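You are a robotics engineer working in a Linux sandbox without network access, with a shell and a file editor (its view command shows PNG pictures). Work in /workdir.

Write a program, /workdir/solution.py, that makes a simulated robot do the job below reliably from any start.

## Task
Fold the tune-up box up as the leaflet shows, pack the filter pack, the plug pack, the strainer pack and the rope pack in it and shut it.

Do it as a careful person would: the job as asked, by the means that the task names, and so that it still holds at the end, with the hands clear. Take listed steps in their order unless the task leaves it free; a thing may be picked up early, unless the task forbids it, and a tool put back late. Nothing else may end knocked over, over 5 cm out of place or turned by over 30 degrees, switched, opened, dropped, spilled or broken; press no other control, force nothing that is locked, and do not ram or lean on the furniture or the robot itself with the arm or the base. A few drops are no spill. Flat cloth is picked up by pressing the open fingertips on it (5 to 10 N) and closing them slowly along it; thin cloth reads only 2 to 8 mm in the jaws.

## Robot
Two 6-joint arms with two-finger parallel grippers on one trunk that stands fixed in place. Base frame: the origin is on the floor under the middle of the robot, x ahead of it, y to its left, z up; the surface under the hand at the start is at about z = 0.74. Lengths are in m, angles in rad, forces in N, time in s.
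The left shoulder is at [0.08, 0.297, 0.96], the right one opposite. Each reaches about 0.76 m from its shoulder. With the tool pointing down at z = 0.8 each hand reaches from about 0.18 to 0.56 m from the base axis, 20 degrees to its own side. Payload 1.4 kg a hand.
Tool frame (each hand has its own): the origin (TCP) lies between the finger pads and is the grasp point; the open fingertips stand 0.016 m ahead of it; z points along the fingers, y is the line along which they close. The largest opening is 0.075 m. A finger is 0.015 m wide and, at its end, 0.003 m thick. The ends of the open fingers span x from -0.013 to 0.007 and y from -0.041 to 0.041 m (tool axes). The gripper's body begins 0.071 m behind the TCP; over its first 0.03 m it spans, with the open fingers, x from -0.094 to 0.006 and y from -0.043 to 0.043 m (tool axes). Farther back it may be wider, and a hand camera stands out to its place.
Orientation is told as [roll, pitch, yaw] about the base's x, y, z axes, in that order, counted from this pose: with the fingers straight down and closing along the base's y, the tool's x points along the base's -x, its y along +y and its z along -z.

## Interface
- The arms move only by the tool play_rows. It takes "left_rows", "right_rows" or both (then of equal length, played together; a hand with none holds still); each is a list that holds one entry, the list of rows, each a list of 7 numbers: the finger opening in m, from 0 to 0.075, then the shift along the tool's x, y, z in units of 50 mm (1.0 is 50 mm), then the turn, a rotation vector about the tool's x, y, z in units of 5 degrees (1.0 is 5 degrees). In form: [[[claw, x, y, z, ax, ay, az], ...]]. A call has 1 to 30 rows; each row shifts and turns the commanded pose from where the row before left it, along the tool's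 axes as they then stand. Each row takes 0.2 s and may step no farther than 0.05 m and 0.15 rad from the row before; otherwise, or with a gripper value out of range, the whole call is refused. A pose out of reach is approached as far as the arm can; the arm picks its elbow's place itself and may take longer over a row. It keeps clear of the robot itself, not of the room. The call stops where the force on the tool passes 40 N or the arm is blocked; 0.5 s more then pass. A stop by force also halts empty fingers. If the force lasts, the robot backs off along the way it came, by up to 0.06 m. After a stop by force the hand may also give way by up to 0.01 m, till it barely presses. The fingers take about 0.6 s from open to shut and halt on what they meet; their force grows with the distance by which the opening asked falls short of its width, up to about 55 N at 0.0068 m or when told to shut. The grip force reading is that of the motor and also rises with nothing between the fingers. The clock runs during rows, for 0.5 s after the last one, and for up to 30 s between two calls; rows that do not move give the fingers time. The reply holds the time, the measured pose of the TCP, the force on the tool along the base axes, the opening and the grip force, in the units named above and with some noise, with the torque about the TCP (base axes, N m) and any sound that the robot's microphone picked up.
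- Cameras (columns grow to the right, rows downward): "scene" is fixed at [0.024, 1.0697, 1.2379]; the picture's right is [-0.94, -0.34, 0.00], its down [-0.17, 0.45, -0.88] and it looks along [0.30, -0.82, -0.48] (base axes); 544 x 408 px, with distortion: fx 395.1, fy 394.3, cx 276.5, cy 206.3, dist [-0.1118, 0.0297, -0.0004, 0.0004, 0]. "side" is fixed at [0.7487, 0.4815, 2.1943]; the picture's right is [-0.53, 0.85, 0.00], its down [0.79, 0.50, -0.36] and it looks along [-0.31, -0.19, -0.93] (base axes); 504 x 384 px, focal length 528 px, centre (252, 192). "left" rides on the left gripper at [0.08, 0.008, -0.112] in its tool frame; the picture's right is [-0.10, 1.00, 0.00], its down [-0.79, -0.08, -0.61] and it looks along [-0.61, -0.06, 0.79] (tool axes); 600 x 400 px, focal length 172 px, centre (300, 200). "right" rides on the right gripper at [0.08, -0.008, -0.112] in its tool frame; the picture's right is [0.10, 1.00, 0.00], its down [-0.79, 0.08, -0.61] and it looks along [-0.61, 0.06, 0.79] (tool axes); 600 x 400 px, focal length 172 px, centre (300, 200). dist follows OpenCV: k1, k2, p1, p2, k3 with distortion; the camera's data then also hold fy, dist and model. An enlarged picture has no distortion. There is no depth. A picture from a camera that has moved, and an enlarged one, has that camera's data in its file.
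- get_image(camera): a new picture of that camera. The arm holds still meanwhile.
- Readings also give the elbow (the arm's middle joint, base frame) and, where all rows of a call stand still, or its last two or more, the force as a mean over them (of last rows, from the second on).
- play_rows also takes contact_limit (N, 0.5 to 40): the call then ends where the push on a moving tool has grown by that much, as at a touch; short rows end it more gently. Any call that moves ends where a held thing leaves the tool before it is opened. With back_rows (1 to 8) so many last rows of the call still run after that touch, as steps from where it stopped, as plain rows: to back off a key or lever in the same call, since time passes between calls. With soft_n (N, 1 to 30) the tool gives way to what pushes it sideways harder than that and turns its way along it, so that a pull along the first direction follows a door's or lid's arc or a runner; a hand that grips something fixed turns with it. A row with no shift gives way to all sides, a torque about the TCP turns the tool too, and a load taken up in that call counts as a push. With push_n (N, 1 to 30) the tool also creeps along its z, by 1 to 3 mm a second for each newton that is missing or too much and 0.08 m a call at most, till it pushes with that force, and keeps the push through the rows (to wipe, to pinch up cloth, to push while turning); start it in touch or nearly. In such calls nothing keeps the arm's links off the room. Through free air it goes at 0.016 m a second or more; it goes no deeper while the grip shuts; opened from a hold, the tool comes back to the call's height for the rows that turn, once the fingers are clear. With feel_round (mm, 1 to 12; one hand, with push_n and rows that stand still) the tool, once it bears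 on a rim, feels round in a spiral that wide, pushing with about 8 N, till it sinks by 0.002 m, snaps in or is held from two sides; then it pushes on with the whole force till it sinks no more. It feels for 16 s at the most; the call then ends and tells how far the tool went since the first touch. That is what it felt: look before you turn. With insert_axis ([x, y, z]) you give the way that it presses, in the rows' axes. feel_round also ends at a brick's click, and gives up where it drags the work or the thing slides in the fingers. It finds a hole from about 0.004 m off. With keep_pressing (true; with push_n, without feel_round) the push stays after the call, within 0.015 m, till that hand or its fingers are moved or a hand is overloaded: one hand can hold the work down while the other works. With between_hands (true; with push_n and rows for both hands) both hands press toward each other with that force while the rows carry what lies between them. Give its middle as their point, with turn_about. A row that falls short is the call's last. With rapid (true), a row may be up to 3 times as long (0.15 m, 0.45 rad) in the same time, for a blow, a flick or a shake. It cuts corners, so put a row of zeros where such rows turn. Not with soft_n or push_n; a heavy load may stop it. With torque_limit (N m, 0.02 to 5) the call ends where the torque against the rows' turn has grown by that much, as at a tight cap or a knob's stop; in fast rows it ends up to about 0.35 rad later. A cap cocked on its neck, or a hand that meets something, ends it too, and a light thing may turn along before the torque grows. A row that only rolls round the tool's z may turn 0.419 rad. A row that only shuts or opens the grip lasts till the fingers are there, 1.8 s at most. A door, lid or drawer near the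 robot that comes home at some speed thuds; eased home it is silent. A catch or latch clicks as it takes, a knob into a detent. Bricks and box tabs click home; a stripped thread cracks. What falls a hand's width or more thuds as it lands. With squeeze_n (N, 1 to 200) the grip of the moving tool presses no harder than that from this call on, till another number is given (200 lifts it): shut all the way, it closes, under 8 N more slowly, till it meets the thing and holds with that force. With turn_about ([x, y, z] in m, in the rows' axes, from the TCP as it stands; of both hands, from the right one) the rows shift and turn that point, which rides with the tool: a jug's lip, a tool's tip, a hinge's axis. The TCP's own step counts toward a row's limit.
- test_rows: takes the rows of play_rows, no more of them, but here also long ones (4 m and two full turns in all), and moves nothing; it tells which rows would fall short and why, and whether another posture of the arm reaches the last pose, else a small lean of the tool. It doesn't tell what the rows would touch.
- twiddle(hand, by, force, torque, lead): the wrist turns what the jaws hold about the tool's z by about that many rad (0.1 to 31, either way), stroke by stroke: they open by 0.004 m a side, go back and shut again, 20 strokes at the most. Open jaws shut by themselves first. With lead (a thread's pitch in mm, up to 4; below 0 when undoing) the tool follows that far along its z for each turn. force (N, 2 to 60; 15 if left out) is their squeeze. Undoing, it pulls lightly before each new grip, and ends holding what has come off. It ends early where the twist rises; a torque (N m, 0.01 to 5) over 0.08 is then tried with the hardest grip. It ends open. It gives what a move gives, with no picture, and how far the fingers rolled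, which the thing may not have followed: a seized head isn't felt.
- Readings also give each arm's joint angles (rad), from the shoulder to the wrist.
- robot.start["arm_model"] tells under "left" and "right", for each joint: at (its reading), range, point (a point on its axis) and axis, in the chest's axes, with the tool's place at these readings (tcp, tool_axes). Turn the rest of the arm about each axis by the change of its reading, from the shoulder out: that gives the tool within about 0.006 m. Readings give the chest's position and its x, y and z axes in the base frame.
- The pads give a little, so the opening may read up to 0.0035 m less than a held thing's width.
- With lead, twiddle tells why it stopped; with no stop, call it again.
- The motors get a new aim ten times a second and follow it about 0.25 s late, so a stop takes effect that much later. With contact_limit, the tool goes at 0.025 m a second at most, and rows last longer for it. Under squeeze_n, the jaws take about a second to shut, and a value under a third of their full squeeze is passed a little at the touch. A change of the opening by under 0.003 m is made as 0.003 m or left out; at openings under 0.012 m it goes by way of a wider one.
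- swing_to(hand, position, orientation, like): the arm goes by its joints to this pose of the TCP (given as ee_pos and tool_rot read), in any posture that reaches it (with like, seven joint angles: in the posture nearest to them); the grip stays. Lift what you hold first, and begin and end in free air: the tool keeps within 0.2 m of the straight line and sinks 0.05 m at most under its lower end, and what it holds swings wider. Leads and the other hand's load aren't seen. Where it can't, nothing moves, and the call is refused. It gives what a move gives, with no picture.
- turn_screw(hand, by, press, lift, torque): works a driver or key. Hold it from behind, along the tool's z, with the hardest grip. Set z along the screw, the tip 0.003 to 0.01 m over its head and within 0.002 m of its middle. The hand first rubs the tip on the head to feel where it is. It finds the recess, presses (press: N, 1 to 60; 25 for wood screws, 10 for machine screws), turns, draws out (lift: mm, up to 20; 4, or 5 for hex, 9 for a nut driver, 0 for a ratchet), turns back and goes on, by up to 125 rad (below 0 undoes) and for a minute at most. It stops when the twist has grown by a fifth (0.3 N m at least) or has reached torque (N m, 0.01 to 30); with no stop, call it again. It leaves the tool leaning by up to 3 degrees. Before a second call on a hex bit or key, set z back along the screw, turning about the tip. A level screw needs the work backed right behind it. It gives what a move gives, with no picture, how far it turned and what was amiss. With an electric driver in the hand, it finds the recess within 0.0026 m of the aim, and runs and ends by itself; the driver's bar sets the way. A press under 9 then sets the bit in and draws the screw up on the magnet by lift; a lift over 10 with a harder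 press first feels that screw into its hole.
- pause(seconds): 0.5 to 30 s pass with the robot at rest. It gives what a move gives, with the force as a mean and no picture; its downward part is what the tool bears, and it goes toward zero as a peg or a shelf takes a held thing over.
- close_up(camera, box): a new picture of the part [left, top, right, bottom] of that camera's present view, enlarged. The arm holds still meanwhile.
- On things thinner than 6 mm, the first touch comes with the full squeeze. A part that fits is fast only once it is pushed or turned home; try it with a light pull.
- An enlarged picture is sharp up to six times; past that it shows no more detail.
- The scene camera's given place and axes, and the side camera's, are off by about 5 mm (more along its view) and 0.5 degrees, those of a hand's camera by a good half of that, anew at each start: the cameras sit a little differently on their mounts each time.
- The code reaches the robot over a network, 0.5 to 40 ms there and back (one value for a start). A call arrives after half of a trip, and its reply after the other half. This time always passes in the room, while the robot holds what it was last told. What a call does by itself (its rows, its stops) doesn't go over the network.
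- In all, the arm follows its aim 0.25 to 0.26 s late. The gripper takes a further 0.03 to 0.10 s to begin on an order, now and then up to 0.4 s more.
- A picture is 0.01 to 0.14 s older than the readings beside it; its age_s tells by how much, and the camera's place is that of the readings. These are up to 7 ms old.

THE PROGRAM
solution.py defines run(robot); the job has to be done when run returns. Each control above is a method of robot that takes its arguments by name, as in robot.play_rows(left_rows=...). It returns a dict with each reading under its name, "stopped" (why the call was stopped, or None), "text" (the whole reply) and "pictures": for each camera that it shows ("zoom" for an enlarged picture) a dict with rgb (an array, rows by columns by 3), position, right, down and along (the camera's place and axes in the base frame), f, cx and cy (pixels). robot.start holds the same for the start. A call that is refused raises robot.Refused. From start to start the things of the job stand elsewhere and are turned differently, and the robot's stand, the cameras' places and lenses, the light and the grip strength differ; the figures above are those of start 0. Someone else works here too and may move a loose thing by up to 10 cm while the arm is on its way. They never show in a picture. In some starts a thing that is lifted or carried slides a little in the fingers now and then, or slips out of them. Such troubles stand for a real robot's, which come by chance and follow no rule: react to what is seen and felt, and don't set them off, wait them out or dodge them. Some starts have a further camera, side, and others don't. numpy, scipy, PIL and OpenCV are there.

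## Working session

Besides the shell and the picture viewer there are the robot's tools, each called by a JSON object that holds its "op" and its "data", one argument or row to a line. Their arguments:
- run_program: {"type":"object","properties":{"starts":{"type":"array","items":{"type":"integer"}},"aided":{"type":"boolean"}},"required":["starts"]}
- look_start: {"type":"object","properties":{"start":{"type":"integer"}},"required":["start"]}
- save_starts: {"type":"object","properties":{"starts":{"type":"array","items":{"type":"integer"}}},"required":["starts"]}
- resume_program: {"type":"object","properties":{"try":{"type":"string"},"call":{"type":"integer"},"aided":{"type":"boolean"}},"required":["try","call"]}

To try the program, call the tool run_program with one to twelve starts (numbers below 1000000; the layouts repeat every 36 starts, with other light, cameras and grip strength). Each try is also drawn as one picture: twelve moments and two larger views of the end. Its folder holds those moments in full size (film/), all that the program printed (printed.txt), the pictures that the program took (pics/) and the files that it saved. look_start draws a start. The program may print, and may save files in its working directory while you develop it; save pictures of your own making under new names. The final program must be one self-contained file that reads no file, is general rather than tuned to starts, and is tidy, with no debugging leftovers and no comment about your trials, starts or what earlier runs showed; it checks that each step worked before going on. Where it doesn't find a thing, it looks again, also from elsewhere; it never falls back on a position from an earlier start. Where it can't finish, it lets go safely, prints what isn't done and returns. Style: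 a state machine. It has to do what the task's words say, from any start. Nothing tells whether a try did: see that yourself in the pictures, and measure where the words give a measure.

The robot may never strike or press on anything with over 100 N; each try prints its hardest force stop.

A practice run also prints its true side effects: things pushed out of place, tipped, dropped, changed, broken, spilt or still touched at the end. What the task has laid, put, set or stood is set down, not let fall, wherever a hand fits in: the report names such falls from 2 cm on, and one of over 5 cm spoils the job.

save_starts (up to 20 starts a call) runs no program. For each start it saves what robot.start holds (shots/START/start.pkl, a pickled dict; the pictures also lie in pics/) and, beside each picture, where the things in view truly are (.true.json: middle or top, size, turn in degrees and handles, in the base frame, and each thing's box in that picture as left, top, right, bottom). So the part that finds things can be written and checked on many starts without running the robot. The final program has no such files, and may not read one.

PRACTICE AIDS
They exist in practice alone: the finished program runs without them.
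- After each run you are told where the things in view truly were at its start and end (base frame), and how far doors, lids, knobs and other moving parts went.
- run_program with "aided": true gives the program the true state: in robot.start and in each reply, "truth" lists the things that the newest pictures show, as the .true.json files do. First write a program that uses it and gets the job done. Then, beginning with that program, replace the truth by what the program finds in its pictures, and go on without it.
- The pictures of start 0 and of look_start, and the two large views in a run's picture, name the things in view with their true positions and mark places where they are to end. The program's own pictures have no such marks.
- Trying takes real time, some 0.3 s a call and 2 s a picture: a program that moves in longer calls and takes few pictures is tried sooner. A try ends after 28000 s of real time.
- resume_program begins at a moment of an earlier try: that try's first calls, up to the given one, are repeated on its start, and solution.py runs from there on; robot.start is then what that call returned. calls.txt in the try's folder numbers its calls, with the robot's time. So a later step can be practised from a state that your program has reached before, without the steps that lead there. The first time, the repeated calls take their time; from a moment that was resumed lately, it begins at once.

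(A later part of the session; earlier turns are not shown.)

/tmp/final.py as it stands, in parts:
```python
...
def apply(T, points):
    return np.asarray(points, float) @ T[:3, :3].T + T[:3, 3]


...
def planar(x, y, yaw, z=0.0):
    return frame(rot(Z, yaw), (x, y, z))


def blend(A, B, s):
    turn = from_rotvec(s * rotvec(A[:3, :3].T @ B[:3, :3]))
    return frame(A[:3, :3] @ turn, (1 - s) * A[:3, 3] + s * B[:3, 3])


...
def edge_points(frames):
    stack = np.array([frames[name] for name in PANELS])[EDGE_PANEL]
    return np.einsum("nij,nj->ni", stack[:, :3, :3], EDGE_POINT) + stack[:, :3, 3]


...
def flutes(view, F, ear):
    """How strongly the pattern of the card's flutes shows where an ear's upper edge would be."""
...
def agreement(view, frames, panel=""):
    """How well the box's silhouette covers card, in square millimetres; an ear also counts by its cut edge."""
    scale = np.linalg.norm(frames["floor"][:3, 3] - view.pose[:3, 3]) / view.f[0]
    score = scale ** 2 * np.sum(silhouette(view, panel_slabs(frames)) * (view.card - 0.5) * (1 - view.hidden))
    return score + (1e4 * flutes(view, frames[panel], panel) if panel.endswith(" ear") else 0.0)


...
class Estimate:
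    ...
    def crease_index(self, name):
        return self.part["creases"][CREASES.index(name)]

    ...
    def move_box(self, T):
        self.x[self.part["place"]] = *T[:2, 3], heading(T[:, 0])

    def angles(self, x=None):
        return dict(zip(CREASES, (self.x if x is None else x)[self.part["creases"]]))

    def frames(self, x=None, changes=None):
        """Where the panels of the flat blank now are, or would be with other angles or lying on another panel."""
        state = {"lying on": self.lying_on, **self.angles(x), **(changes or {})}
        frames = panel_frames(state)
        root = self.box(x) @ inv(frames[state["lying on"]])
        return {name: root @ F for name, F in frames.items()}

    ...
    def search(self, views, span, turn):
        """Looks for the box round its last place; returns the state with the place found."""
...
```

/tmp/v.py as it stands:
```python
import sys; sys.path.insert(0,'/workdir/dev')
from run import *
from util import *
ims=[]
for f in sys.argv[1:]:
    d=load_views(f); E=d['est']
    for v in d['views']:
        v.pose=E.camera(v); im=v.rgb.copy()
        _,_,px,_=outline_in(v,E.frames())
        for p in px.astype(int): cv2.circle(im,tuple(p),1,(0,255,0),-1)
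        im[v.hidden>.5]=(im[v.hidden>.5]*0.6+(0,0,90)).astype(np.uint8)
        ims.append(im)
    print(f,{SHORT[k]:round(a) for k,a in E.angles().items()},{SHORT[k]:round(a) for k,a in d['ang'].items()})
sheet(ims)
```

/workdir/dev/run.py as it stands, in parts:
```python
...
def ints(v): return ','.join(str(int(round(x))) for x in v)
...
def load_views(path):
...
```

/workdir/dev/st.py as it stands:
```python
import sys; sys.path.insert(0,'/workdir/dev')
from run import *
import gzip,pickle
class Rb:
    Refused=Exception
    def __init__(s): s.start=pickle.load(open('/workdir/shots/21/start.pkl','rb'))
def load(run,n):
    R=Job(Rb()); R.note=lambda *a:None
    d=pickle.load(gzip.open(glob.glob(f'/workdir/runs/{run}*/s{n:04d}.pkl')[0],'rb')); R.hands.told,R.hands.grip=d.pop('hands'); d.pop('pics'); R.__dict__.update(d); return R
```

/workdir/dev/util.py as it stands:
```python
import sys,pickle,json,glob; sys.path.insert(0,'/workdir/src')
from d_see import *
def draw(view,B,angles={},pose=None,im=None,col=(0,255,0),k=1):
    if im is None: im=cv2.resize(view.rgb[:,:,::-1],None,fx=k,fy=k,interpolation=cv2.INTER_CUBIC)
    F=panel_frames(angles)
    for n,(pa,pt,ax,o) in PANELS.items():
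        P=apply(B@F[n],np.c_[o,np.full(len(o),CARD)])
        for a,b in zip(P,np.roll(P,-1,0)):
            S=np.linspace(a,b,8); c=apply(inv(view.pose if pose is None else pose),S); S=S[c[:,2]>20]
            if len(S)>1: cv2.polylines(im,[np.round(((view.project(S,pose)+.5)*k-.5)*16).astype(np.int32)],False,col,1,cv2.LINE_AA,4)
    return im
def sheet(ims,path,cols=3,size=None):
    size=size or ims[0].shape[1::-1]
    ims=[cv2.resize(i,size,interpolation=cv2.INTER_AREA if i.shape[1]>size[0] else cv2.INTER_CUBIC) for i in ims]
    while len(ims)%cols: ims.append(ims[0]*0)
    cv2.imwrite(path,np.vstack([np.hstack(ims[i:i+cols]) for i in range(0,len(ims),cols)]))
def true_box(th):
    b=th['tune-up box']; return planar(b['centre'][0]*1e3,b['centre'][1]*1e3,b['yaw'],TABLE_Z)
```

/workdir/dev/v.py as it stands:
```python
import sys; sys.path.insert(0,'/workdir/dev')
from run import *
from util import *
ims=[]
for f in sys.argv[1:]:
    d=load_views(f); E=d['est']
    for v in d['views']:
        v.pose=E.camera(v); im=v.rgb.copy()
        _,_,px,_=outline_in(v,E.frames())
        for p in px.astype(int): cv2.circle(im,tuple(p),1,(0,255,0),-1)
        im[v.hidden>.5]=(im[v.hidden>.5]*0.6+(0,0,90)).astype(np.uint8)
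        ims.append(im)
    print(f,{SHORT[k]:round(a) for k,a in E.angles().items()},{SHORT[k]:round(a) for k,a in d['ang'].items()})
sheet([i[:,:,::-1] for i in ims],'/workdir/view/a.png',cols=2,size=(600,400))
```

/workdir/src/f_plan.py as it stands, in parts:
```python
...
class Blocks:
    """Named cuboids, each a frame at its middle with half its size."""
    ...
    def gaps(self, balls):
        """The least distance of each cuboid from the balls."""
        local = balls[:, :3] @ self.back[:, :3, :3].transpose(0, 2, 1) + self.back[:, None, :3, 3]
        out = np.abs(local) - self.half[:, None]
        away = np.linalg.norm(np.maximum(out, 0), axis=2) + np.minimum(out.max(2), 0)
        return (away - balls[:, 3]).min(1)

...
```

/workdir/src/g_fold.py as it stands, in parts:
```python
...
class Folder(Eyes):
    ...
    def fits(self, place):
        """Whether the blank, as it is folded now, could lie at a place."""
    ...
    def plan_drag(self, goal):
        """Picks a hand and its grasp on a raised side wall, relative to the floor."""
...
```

```bash
cd /workdir; cat > dev/t8.py <<'E'
from st import *
R=load('112_start4',799); print({k:round(v) for k,v in R.estimate.angles().items()}); print({k:ints(F[:3,3]) for k,(F,h) in R.things.items()},R.edges)
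def tr(f):
    try: f(); return 'ok'
    except NoRoom as e: return str(e)
here=R.estimate.box(); print(tr(R.plan_packing))
for p in ((380,-25,0),(400,-25,0),(400,0,0),(420,-25,10),(400,-50,0),(380,0,0)):
    P=planar(*p,TABLE_Z); a=R.fits(P); b=tr(lambda:R.plan_drag(P)); R.estimate.move_box(P); c=tr(R.plan_packing); R.estimate.move_box(here); print(p,a,b,c)
E
cd dev; python3 t8.py; grep -h "nBE=" ../runs/112_start4/log.txt | cut -c1-110 | sed -n '1,60p' | grep " v[0-9]" | head -30
```

```text
{'front': 90, 'ridge': 80, 'inner': 99, 'back': 35, 'lid': 0, 'flap': 57, 'near side': 90, 'near front ear': 90, 'near back ear': 106, 'near wing': 89, 'far side': 88, 'far front ear': 90, 'far back ear': 84, 'far wing': 91}
{'leaflet': '631,227,863', 'rope': '254,-483,754', 'plug': '352,-482,754', 'filter': '431,-482,754', 'strainer': '532,-481,756'} [(array([ 1. , -0.1,  0. ]), np.float64(196.0)), (array([0.1, 1. , 0. ]), np.float64(-548.0))]
no room to pack the strainer pack
(380, -25, 0) True something is in the blank's way no room to pack the strainer pack
(400, -25, 0) True something is in the blank's way no room to pack the strainer pack
(400, 0, 0) True something is in the blank's way no room to pack the strainer pack
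(420, -25, 10) True something is in the blank's way no room to pack the strainer pack
(400, -50, 0) True something is in the blank's way no room to pack the strainer pack
(380, 0, 0) True something is in the blank's way no room to pack the strainer pack
[347] 551s    v85 at 408,57,17 nS=80/80 nBE=108/86
[350] 563s    v86 at 408,57,17 nBE=108/86
[357] 572s    v88 at 380,52,1 nS=82/83 nBE=107/86 fS=82/82
[360] 582s    v89 at 379,56,1 nBE=105/86
[368] 595s    v90 at 383,55,1 nBE=105/86
[376] 614s    v92 at 380,53,1 nBE=104/86 fS=82/82 fBE=85/85
[379] 626s    v93 at 380,54,1 nBE=105/86
[386] 638s    v94 at 378,52,1 nBE=105/86
[393] 657s    v96 at 379,52,1 nS=79/78 nFE=79/83 nBE=105/86
[396] 670s    v97 at 379,52,1 nBE=105/86
[403] 680s    v98 at 380,53,1 nBE=105/86
[410] 698s    v100 at 380,53,1 nBE=105/86 fS=83/83 fFE=85/85
[414] 711s    v101 at 379,52,1 nBE=105/86
[442] 752s    v103 at 379,57,0 R=8/1 I=10/18 nBE=105/86
[444] 758s    v104 at 375,57,0 R=8/1 I=10/18 nBE=105/86
[450] 766s    v105 at 379,57,0 R=8/1 I=10/18 nBE=104/86
[487] 810s    v107 at 379,57,-1 F=87/90 nBE=105/86
[490] 822s    v108 at 377,59,-1 nBE=105/86
[497] 831s    v110 at 384,-2,0 nBE=105/86
[499] 834s    v111 at 384,-1,0 nBE=105/86
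[510] 863s    v113 at 381,3,0 nBE=105/87
[513] 873s    v114 at 379,4,0 nBE=105/87
[521] 883s    v116 at 400,44,10 nBE=105/87
[524] 895s    v117 at 400,44,10 nBE=105/87
[553] 936s    v119 at 399,42,11 nBE=105/86 fW=21/21
[555] 938s    v120 at 400,43,11 nBE=105/86
[575] 966s    v122 at 401,42,11 nBE=105/86 fW=33/34
[577] 967s    v123 at 401,41,11 nBE=105/86
[597] 996s    v125 at 401,40,13 nBE=104/86 fW=42/43
[600] 1006s    v126 at 401,40,13 nBE=104/86
```

```bash
cd /workdir; sed -n 1,215p src/d_see.py
```

```text
from c_box import *


# ---------------------------------------------------------------- seeing

COLOURS = {"rope": (200, 245, 0.33), "plug": (39, 62, 0.52), "filter": (85, 165, 0.33), "strainer": (-15, 14, 0.45),
           "wall": (22, 55, 0.55)}                                  # range of hue, least saturation
TABLE_TINT = np.exp([0.11, 0.0, -0.10])
FOUND = 0.6                     # the share of its contour that has to be seen in place for the box to count as found


def colour_gains(view):
    """Factors that take out a camera's colour cast, judged by the dark table ahead of the robot."""
    pixels = view.project(cuboid(range(360, 700, 10), range(-420, 500, 10), (TABLE_Z,)))[:, None]
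    pixels = pixels[view.holds(pixels[:, 0]) & (sample(view.hidden, pixels)[:, 0] < 0.1)]
    if len(pixels) < 50:
        return np.ones(3)
    colours = sample(cv2.GaussianBlur(view.rgb.astype(np.float32), (0, 0), 1.5), pixels)[:, 0] + 2
    colours = colours[colours[:, 0] <= np.median(colours[:, 0])]
    return TABLE_TINT / np.median(colours / colours[:, 1:2], axis=0)


def card_likeness(rgb):
    """0 to 1 for each pixel: how much its colour is that of brown card, whatever the shade."""
    c = cv2.GaussianBlur(rgb.astype(np.float32), (0, 0), 0.7) + 2
    warmth = np.log(c[..., 0] / c[..., 2])
    tint = np.log(c[..., 0] / c[..., 1]) - 0.42 * warmth
    return (np.clip((warmth - 0.25) / 0.2, 0, 1) * np.clip((1.25 - warmth) / 0.15, 0, 1)
            * np.clip((0.18 - abs(tint)) / 0.06, 0, 1) * np.clip((c[..., 0] - 25) / 20, 0, 1))


def sample(image, pixels):
    p = np.asarray(pixels, np.float32)
    return cv2.remap(image, p[..., 0], p[..., 1], cv2.INTER_LINEAR, borderMode=cv2.BORDER_REPLICATE)


def silhouette(view, parts):
    """Mask of the convex pieces (base frame) in a picture."""
    mask = np.zeros(view.size[::-1], np.uint8)
    for part in parts:
        depth = apply(inv(view.pose), part)[:, 2] - 25
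        ahead, behind = depth > 0, depth <= 0
        if not ahead.any():
            continue
        s = (depth[ahead, None] / (depth[ahead, None] - depth[None, behind]))[..., None]
        cuts = (part[ahead, None] * (1 - s) + part[None, behind] * s).reshape(-1, 3)
        pixels = np.clip(view.project(np.vstack([part[ahead], cuts])), -2e4, 2e4)
        cv2.fillConvexPoly(mask, cv2.convexHull(np.round(pixels).astype(np.int32)), 1)
    return mask


def colour_mask(view, name):
    """The pixels that have the colour of a pack, the white of the leaflet or the orange of the wall.

    Pixels that glare has made pale count where they join the colour."""
    hue, strength, light = view.hsv
    if name == "leaflet":
        mask = (strength < 0.2) & (light > 0.55)
    else:
        low, high, least = COLOURS[name]
        mask = ((hue - low) % 360 < high - low) & (strength > least) & (light > 0.08)
        pale = ((hue - low - 4) % 360 < high - low - 4) & (strength > 0.1) & (light > 0.4) & (name != "wall")
        mask = ndimage.binary_propagation(mask, np.ones((3, 3)), mask | pale)
    return (mask & (view.robot == 0)).astype(np.uint8)


def blobs(mask, joined, least):
    """The convex outlines of a mask's patches, the largest first; patches nearer than some pixels count as one."""
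    labels, _ = ndimage.label(cv2.dilate(mask, np.ones((joined, joined), np.uint8)))
    areas = np.bincount((labels * mask).ravel())[1:]
    return [cv2.convexHull(np.argwhere((labels == i + 1) & (mask > 0))[:, ::-1].astype(np.int32))[:, 0].astype(float)
            for i in np.argsort(-areas)[:40] if areas[i] >= least]


def fit_cuboid(view, outline, half, pose_of, guesses, hidden):
    """Fits a cuboid, whose pose is a function of some numbers, to a convex outline that may be cut short.

    Returns the pose, the misfit in mm and the share of the outline that was in plain view."""
    ways = np.array([(cosd(a), sind(a)) for a in range(0, 360, 10)])
    extent = outline @ ways.T
    beyond = outline[extent.argmax(0)] + 2.5 * ways
    covered = cv2.dilate(hidden.astype(np.float32), np.ones((5, 5), np.uint8))
    plain = view.holds(beyond) & (sample(covered, beyond[:, None])[:, 0] == 0)

    def misfit(p):
        F = pose_of(p)
        over = (view.project(apply(F, CORNERS * half)) @ ways.T).max(0) - extent.max(0) - 0.5
        scale = max(apply(inv(view.pose), F[:3, 3])[2], 50.0) / view.f[0]
        return scale * np.where(plain, over, np.minimum(over, 0.03 * over))

    result = min((optimize.least_squares(misfit, p, loss="soft_l1", f_scale=2.0, max_nfev=30) for p in guesses),
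                 key=lambda r: r.cost)
    return pose_of(result.x), math.sqrt(np.sum(result.fun ** 2) / max(plain.sum(), 1)), plain.mean()


def table_edge(views, inward, offsets, alongs):
    """The innermost line (inward normal, offset) on the table's level along which the colour jumps; None if there is none."""
    turns = np.arange(-3, 3.1, 0.75)
    jump, seen = np.zeros((2, len(turns), len(offsets)))
    for view in views:
        shades = np.log(cv2.GaussianBlur(view.rgb.astype(np.float32), (0, 0), 0.7) + 10)
        for i, normal in enumerate(rot(Z, turn) @ inward for turn in turns):
            points = offsets[:, None, None] * normal + alongs[None, :, None] * np.cross(Z, normal) + TABLE_Z * Z
            inner, outer = (view.project(points + side * normal) for side in (4, -4))
            clear = np.all([view.holds(p, 3) & (sample(view.hidden + view.box, p) < 0.1) for p in (inner, outer)], axis=0)
            clear &= np.linalg.norm(inner - outer, axis=2) > 2.5
            change = np.abs(sample(shades, outer) - sample(shades, inner)).max(2)
            jump[i] += np.sum(clear * np.clip((change - 0.05) / 0.12, 0, 1), axis=1)
            seen[i] += clear.sum(1)
    scores = ndimage.gaussian_filter1d(jump / (seen + 6), 1.0, axis=1)
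    strong = np.flatnonzero(scores.max(0) > 0.5)
    if not strong.size:
        return None
    scores[:, offsets < offsets[strong[-1]] - 14] = 0
    i, j = np.unravel_index(scores.argmax(), scores.shape)
    return rot(Z, turns[i]) @ inward, offsets[j]


def build_edge_samples():
    """Points along the panels' outlines, with panel number, direction along and direction outward."""
    rows = []
    for i, (_, _, _, outline) in enumerate(PANELS.values()):
        after = np.roll(outline, -1, 0)
        turn = np.sign(np.sum(outline[:, 0] * after[:, 1] - outline[:, 1] * after[:, 0]))
        for a, b in zip(outline, after):
            length = np.linalg.norm(b - a)
            count, t = int(length / 6), (b - a) / length
            rows += [[i, *(a + (k + 0.5) / count * (b - a)), CARD / 2, *t, 0, turn * t[1], -turn * t[0], 0]
                     for k in range(count)]
    rows = np.array(rows)
    return rows[:, 0].astype(int), rows[:, 1:4], rows[:, 4:7], rows[:, 7:]


EDGE_PANEL, EDGE_POINT, EDGE_ALONG, EDGE_OUT = build_edge_samples()


def panel_slabs(frames):
    return [apply(frames[name], np.vstack([np.c_[outline, np.full(len(outline), z)] for z in (0, CARD)]))
            for name, (_, _, _, outline) in PANELS.items()]


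def edge_points(frames):
    stack = np.array([frames[name] for name in PANELS])[EDGE_PANEL]
    return np.einsum("nij,nj->ni", stack[:, :3, :3], EDGE_POINT) + stack[:, :3, 3]


def outline_in(view, frames):
    """The points of the box's outer contour: panel numbers, places, pixels and outward directions."""
    R, middle = np.array([frames[name][:3, :3] for name in PANELS])[EDGE_PANEL], edge_points(frames)
    along, out = np.einsum("nij,nj->ni", R, EDGE_ALONG), np.einsum("nij,nj->ni", R, EDGE_OUT)
    across = np.cross(middle - view.pose[:3, 3], along)
    across *= np.sign(np.sum(across * out, 1))[:, None] / (np.linalg.norm(across, axis=1)[:, None] + 1e-9)
    points = middle + R[:, :, 2] * (CARD / 2 * np.sign(np.sum(across * R[:, :, 2], 1)))[:, None]
    pixels = view.project(points)
    tangent = view.project(points + along) - pixels
    normal = np.c_[tangent[:, 1], -tangent[:, 0]] / (np.linalg.norm(tangent, axis=1)[:, None] + 1e-9)
    normal *= np.sign(np.sum((view.project(points + across) - pixels) * normal, 1))[:, None]
    box = silhouette(view, panel_slabs(frames)).astype(np.float32)
    beyond = sample(box, pixels[:, None] + np.array([2.5, 4.0])[None, :, None] * normal[:, None]).max(1)
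    keep = view.holds(pixels, 4) & (apply(inv(view.pose), points)[:, 2] > 40) & (beyond < 0.3)
    return EDGE_PANEL[keep], points[keep], pixels[keep], normal[keep]


def find_card_edges(view, pixels, normals, reach, hidden):
    """Offsets along the normals to where the card ends, and whether such an edge was found."""
    s = np.arange(-np.ceil(reach.max()) - 4, np.ceil(reach.max()) + 4.01, 0.5)
    line = pixels[:, None] + s[None, :, None] * normals[:, None]
    step = ndimage.correlate1d(sample(view.card, line), np.r_[np.ones(6), 0, -np.ones(6)] / 6, mode="nearest")
    slope = -ndimage.gaussian_filter1d(sample(view.warm, line), 1.5, order=1)
    usable = (step > 0.45) & (abs(s) <= reach[:, None]) & (sample(hidden, line) < 0.1) & view.holds(line, 2)
    score = np.where(usable, slope, 0) * np.exp(-0.5 * (s / reach[:, None]) ** 2)
    i, n = np.clip(score.argmax(1), 1, len(s) - 2), np.arange(len(pixels))
    a, b, c = slope[n, i - 1], slope[n, i], slope[n, i + 1]
    return s[i] + 0.5 * np.clip(0.5 * (a - c) / (a - 2 * b + c - 1e-9), -1, 1), score[n, i] > 0.6


def edge_pairs(view, frames, depths):
    """Pairs of points just inside and just outside the box's contour."""
    R = np.array([frames[name][:3, :3] for name in PANELS])[EDGE_PANEL]
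    middle, out = edge_points(frames), np.einsum("nij,nj->ni", R, EDGE_OUT)
    middle, out = np.tile(middle[::2], (len(depths), 1)), np.vstack([depth * out[::2] for depth in depths])
    box, beyond = silhouette(view, panel_slabs(frames)).astype(np.float32), view.project(middle + out)
    keep = (sample(box, beyond[:, None])[:, 0] < 0.1) & view.holds(beyond)
    return (middle - out)[keep], (middle + out)[keep]


def best_shift(sightings, pivot, spans, steps):
    """The move (x, y, yaw) on the table that puts most of a thing's colour inside its contour and least outside.

    A sighting is a view, the colour's likeness in it, and the pairs of points inside and outside the contour."""
    xs, ys, yaws = (step * np.arange(-math.ceil(span / step), math.ceil(span / step) + 1) for span, step in zip(spans, steps))
    shifts = cuboid(xs, ys, (0,))
    scores = np.zeros((len(yaws), len(shifts)))
    for view, likeness, pairs in sightings:
        for row, yaw in zip(scores, yaws if len(pairs[0]) else ()):
            pixels = [view.project(apply(turn_about(pivot, Z, yaw), points) + shifts[:, None]) for points in pairs]
            clear = np.all([view.holds(p) & (sample(view.hidden, p) < 0.1) for p in pixels], axis=0)
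            row += np.sum(clear * (sample(likeness, pixels[0]) - sample(likeness, pixels[1]) - 0.3), axis=1)
    scores -= 0.05 * (np.linalg.norm(shifts, axis=1) + 3 * np.abs(yaws)[:, None]) * 100 / max(100, spans[0])
    i, j = np.unravel_index(scores.argmax(), scores.shape)
    return np.array([*shifts[j, :2], yaws[i]]), scores.max()


def locate(sightings_at, place, span, turn):
    """Searches round a place (x, y, yaw), first coarsely, then finely; returns the best place and its score."""
    for spans, steps, depths in (((span, span, turn), (12, 12, 5), (9, 20)), ((9, 9, 4), (3, 3, 1.3), (4, 8))):
        move, score = best_shift(sightings_at(place, depths), np.array([*place[:2], TABLE_Z]), spans, steps)
        place = place + move
    return place, score


def flutes(view, F, ear):
    """How strongly the pattern of the card's flutes shows where an ear's upper edge would be."""
    su, sv = np.sign(PANELS[ear][3][0])
    v = np.arange(88.0, 143.0)
```

```bash
cd /workdir; sed -n 215,432p src/d_see.py
```

```text
    v = np.arange(88.0, 143.0)
    u = np.interp(v, (124, 143.2), (148, 138))
    lines = [np.c_[su * (u + du), sv * v, np.full(len(v), z)] for z in np.linspace(-1, 4, 5) for du in (-1.5, 0, 1.5)]
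    pixels = view.project(apply(F, np.array(lines)))
    shade = np.log(sample(view.rgb[..., 0].astype(np.float32), pixels) + 10)
    ripple = np.clip(shade - ndimage.uniform_filter1d(shade, 8, axis=1), -0.3, 0.3)
    ripple *= (sample(view.hidden, pixels) < 0.1) * view.holds(pixels)
    return np.abs(np.mean(ripple * np.exp(2j * np.pi * v / FLUTE), 1)).max()


def agreement(view, frames, panel=""):
    """How well the box's silhouette covers card, in square millimetres; an ear also counts by its cut edge."""
    scale = np.linalg.norm(frames["floor"][:3, 3] - view.pose[:3, 3]) / view.f[0]
    score = scale ** 2 * np.sum(silhouette(view, panel_slabs(frames)) * (view.card - 0.5) * (1 - view.hidden))
    return score + (1e4 * flutes(view, frames[panel], panel) if panel.endswith(" ear") else 0.0)


def is_plain(view, pixels, normals, middle):
    """Whether the contour can be told there: the card is lit, and what lies behind it is the table near by."""
    lit = sample(view.rgb[..., 0].astype(np.float32), (pixels - 3 * normals)[:, None])[:, 0] > 45
    near = np.linalg.norm(view.on_level(pixels, TABLE_Z) - middle, axis=1) < 480
    return lit & near & (view.rays(pixels)[:, 2] < 0)


class Estimate:
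    """Kalman filter over the errors of arms and cameras, the box's place and its crease angles."""

    SLACK = np.array([1.6] * 3 + [0.3] * 3)

    def __init__(self):
        spreads = {"place": [1.0, 1.0, 0.2], "creases": [0.2] * len(CREASES)}
        for hand in HANDS:
            spreads[hand, "arm"] = [3.0] * 6 + [12.0] * 3 + [2.0] * 15 + [3.0] * 3
            spreads[hand, "mount"] = [3.5] * 3 + [0.35] * 3
            spreads[hand, "slack"] = list(self.SLACK)
        for camera in ("scene", "side"):
            spreads[camera] = [8.0, 8.0, 12.0] + [0.7] * 3
        ends = np.cumsum([len(s) for s in spreads.values()])
        self.part = {key: np.arange(end - len(s), end) for (key, s), end in zip(spreads.items(), ends)}
        self.P = np.diag(np.concatenate(list(spreads.values())) ** 2)
        self.x = np.zeros(ends[-1])
        self.last_joints = {}
        self.lying_on = "floor"

    def loosen(self, index, spread, value=None):
        """Forgets what was known about some of the state."""
        self.P[index, :] = self.P[:, index] = 0
        self.P[index, index] = np.square(spread)
        if value is not None:
            self.x[index] = value

    def blur(self, index, spread):
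        """Adds to the uncertainty of some of the state."""
        self.P[index, index] += np.square(spread)

    def crease_index(self, name):
        return self.part["creases"][CREASES.index(name)]

    def box(self, x=None):
        return planar(*(self.x if x is None else x)[self.part["place"]], TABLE_Z)

    def move_box(self, T):
        self.x[self.part["place"]] = *T[:2, 3], heading(T[:, 0])

    def angles(self, x=None):
        return dict(zip(CREASES, (self.x if x is None else x)[self.part["creases"]]))

    def frames(self, x=None, changes=None):
        """Where the panels of the flat blank now are, or would be with other angles or lying on another panel."""
        state = {"lying on": self.lying_on, **self.angles(x), **(changes or {})}
        frames = panel_frames(state)
        root = self.box(x) @ inv(frames[state["lying on"]])
        return {name: root @ F for name, F in frames.items()}

    @staticmethod
    def nudge(d):
        return frame(from_rotvec(d[3:]), d[:3])

    def tool_at(self, hand, q, x=None):
        x = self.x if x is None else x
        return true_pose(hand, q, x[self.part[hand, "arm"]]) @ self.nudge(x[self.part[hand, "slack"]])

    def tool(self, hand, read, x=None):
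        """Where the TCP truly is when it reads as given."""
        return self.tool_at(hand, posture(hand, read)[0], x)

    def reading(self, hand, true):
        """What the TCP has to read to be truly at a pose."""
        read = true
        for _ in range(4):
            read = read @ inv(self.tool(hand, read)) @ true
        return read

    def camera(self, view, x=None):
        x = self.x if x is None else x
        if view.name not in HANDS:
            return view.given @ self.nudge(x[self.part[view.name]])
        mount = camera_mount(view.name)
        return self.tool(view.name, view.given @ inv(mount), x) @ mount @ self.nudge(x[self.part[view.name, "mount"]])

    def arm_moved(self, hand, read):
        """The play in the joints is the less known the farther the arm has gone since its last picture."""
        q = posture(hand, read)[0]
        kept = math.exp(-np.abs(q - self.last_joints.get(hand, q)).max() / 20)
        index = self.part[hand, "slack"]
        self.x[index] *= kept
        self.P[index, :] *= kept
        self.P[:, index] *= kept
        self.P[index, index] += (1 - kept ** 2) * self.SLACK ** 2
        self.last_joints[hand] = q

    def _jacobian(self, view, x, panels, points, normals):
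        """How far each contour point moves along its normal, per unit of each state variable."""
        pose, eps = self.camera(view, x), 0.01
        J = np.zeros((len(points), len(x)))
        pixels = view.project(points, pose)
        keys = [(view.name, k) for k in ("arm", "mount", "slack")] if view.name in HANDS else [view.name]
        for j in np.concatenate([self.part[k] for k in keys]):
            moved = self.camera(view, x + eps * (np.arange(len(x)) == j))
            J[:, j] = np.sum((view.project(points, moved) - pixels) * normals, 1) / eps
        back = np.array([inv(F) for F in self.frames(x).values()])
        for j in np.concatenate([self.part["place"], self.part["creases"]]):
            change = (np.array(list(self.frames(x + eps * (np.arange(len(x)) == j)).values())) @ back)[panels]
            moved = np.einsum("nij,nj->ni", change[:, :3, :3], points) + change[:, :3, 3]
            J[:, j] = np.sum((view.project(moved, pose) - pixels) * normals, 1) / eps
        return J

    def _solve(self, x, J, offsets, weights):
        """One Kalman update, linearised at x."""
        information = np.linalg.inv(self.P) + J.T @ (J * weights[:, None])
        P = np.linalg.inv(information)
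        return self.x + P @ (J.T @ (weights * (offsets + J @ (x - self.x)))), P

    def search(self, views, span, turn):
        """Looks for the box round its last place; returns the state with the place found."""
        x, index = self.x.copy(), self.part["place"]

        def sightings_at(place, depths):
            x[index] = place
            return [(view, view.card, edge_pairs(view, self.frames(x), depths)) for view in views]

        x[index] = locate(sightings_at, x[index], span, turn)[0]
        return x

    def scan(self, views, x, crease):
        """Tries a crease at all angles, and enters the one that agrees best with the pictures."""
        index = [self.crease_index(name) for name in ((crease, "inner") if crease == "ridge" else (crease,))]
        angles = np.arange(0, 111, 3.0)
        scores = []
        for angle in angles:
            x[index] = angle / len(index)
            scores.append(sum(agreement(view, self.frames(x), crease) for view in views))
        x[index] = angles[np.argmax(scores)] / len(index)
        self.loosen(index, 5.0, x[index])

    def fit(self, views, x):
        """Takes in the box's contour from pictures, starting from a guess of the state.

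        Returns the share of the contour that was found in place."""
        P = self.P
        for widest in (18, 12, 8, 5, 3, 2.5):
            J, offsets, found, reach, plain = [], [], [], [], []
            for view in views:
                view.pose = self.camera(view, x)
                panels, points, pixels, normals = outline_in(view, self.frames(x))
                clear = sample(view.hidden, pixels[:, None])[:, 0] < 0.1 if len(pixels) else np.zeros(0, bool)
                if clear.sum() < 5:
                    continue
                J.append(self._jacobian(view, x, panels[clear], points[clear], normals[clear]))
                reach.append(np.clip(3 * np.sqrt(np.sum(J[-1] @ self.P * J[-1], 1)), 2.5, widest))
                edges = find_card_edges(view, pixels[clear], normals[clear], reach[-1], view.hidden)
                offsets.append(edges[0])
                found.append(edges[1])
                plain.append(edges[1] | is_plain(view, pixels[clear], normals[clear], self.box(x)[:3, 3]))
            if not J:
                return 0.0
            J, offsets, found, reach, plain = (np.concatenate(a) for a in (J, offsets, found, reach, plain))
            start, rest = x, offsets
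            for scale in (1.0, 0.5, 0.25, 0.15):
                weights = found / (1 + (rest / np.maximum(scale * reach, 0.7)) ** 2) ** 2
                x, P = self._solve(start, J, offsets, weights)
                rest = offsets - J @ (x - start)
        share = np.sum(found & (abs(rest) < 1.2)) / max(plain.sum(), 30)
        if share >= FOUND:
            self.x, self.P = x, P
        for view in views:
            view.pose = self.camera(view)
        return share

    def fit_fingertips(self, view, gap):
        """Ties a hand camera to its fingers, from a close picture of the open fingertips over card."""
        hand = view.name
        index = self.part[hand, "mount"]
        tips = np.array([(6.3, s * (gap / 2 + 1.3), 15.3) for s in (-1, 1)])

        def predict(d):
            return view.project(tips, camera_mount(hand) @ self.nudge(d)).ravel()

        seen, scale = [], view.f[0] / 172
        for u, v in predict(self.x[index]).reshape(2, 2):
            left, top = int(u - 14 * scale), int(v - 14 * scale)
            if left < 0 or top < 0:
                return False
            red = cv2.GaussianBlur(view.rgb[top:int(v + 14 * scale), left:int(u + 14 * scale), 0], (0, 0), 1.0)
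            labels, _ = ndimage.label(red < 0.5 * (np.percentile(red, 3) + np.percentile(red, 65)))
            bottom = labels[-1][labels[-1] > 0]
            if not bottom.size:
                return False
            rows, columns = np.nonzero(labels == np.bincount(bottom).argmax())
            near = rows <= rows.min() + 0.8 * scale
            if rows.min() == 0 or np.ptp(columns[near]) > 5 * scale:
                return False
            seen += [left + columns[near].mean(), top + rows.min() - 0.5]
        J = np.zeros((4, len(self.x)))
        base = predict(self.x[index])
        J[:, index] = np.column_stack([(predict(self.x[index] + 0.01 * e) - base) / 0.01 for e in np.eye(6)])
        self.x, self.P = self._solve(self.x, J, np.array(seen) - base, np.full(4, 1 / (0.25 * scale) ** 2))
        return True
```

```bash
cd /workdir; cat > dev/t9.py <<'E'
from st import *
for run,k,cr in (('112_start4',85,'near back ear'),):
    d=load_views(f'/workdir/runs/{run}/v{k:03d}.pkl'); E=d['est']; x=E.search(d['views'],24,8); print(d['unsure'],d['ang'][cr])
    x[E.crease_index('near side')]=80
    for v in d['views']:
        row=[]
        for a in range(60,121,3):
            x[E.crease_index(cr)]=a; F=E.frames(x); row.append((a,agreement(v,F,''),1e4*flutes(v,F[cr],cr)))
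        m=max(r[1] for r in row); print(v.name,' '.join(f'{a}:{b-m:.0f}/{c:.0f}' for a,b,c in row))
R=load('112_start4',799); here=R.estimate.box(); P=planar(400,0,0,TABLE_Z)
for s in (0,.3,.5,.75,1):
    place=blend(here,P,s); move=place@inv(here); fr=R.estimate.frames(); e=apply(move,edge_points(fr)); B=Blocks({"plate": PLATE, **R.things})
    print(s,R.fits(place),dict(zip(B.names,B.gaps(np.c_[e,np.full(len(e),10.)]).round())))
E
cd dev; python3 t9.py; cd ..; python3 dev/v.py runs/112_start4/v085.pkl
```

```text
{'near side', 'near back ear'} 86.5
left 60:0/32 63:0/37 66:0/40 69:0/42 72:0/55 75:0/56 78:0/71 81:0/200 84:0/303 87:0/292 90:0/271 93:0/268 96:0/178 99:0/158 102:0/139 105:0/87 108:0/81 111:0/80 114:0/74 117:0/69 120:0/82
scene 60:0/86 63:0/83 66:0/145 69:0/183 72:0/191 75:0/218 78:0/208 81:0/231 84:0/303 87:0/301 90:0/318 93:0/388 96:0/395 99:0/340 102:0/231 105:0/165 108:0/153 111:0/142 114:0/123 117:0/120 120:0/119
0 False {'plate': np.float64(122.0), 'leaflet': np.float64(-18.0), 'rope': np.float64(325.0), 'plug': np.float64(288.0), 'filter': np.float64(281.0), 'strainer': np.float64(318.0)}
0.3 False {'plate': np.float64(127.0), 'leaflet': np.float64(-12.0), 'rope': np.float64(331.0), 'plug': np.float64(302.0), 'filter': np.float64(298.0), 'strainer': np.float64(336.0)}
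0.5 False {'plate': np.float64(131.0), 'leaflet': np.float64(-3.0), 'rope': np.float64(338.0), 'plug': np.float64(313.0), 'filter': np.float64(312.0), 'strainer': np.float64(345.0)}
0.75 True {'plate': np.float64(137.0), 'leaflet': np.float64(11.0), 'rope': np.float64(348.0), 'plug': np.float64(327.0), 'filter': np.float64(327.0), 'strainer': np.float64(350.0)}
1 True {'plate': np.float64(138.0), 'leaflet': np.float64(25.0), 'rope': np.float64(361.0), 'plug': np.float64(341.0), 'filter': np.float64(336.0), 'strainer': np.float64(350.0)}
runs/112_start4/v085.pkl {'F': 0, 'R': 0, 'I': 0, 'B': 0, 'L': 0, 'T': 0, 'nS': 82, 'nFE': 0, 'nBE': 0, 'nW': 0, 'fS': 81, 'fFE': 0, 'fBE': 0, 'fW': 0} {'F': 0, 'nS': 80, 'R': 0, 'nFE': 0, 'I': 0, 'B': 0, 'fS': 82, 'fFE': 0, 'nBE': 86, 'fBE': 0, 'L': 0, 'nW': 0, 'T': 0, 'fW': 0}
```

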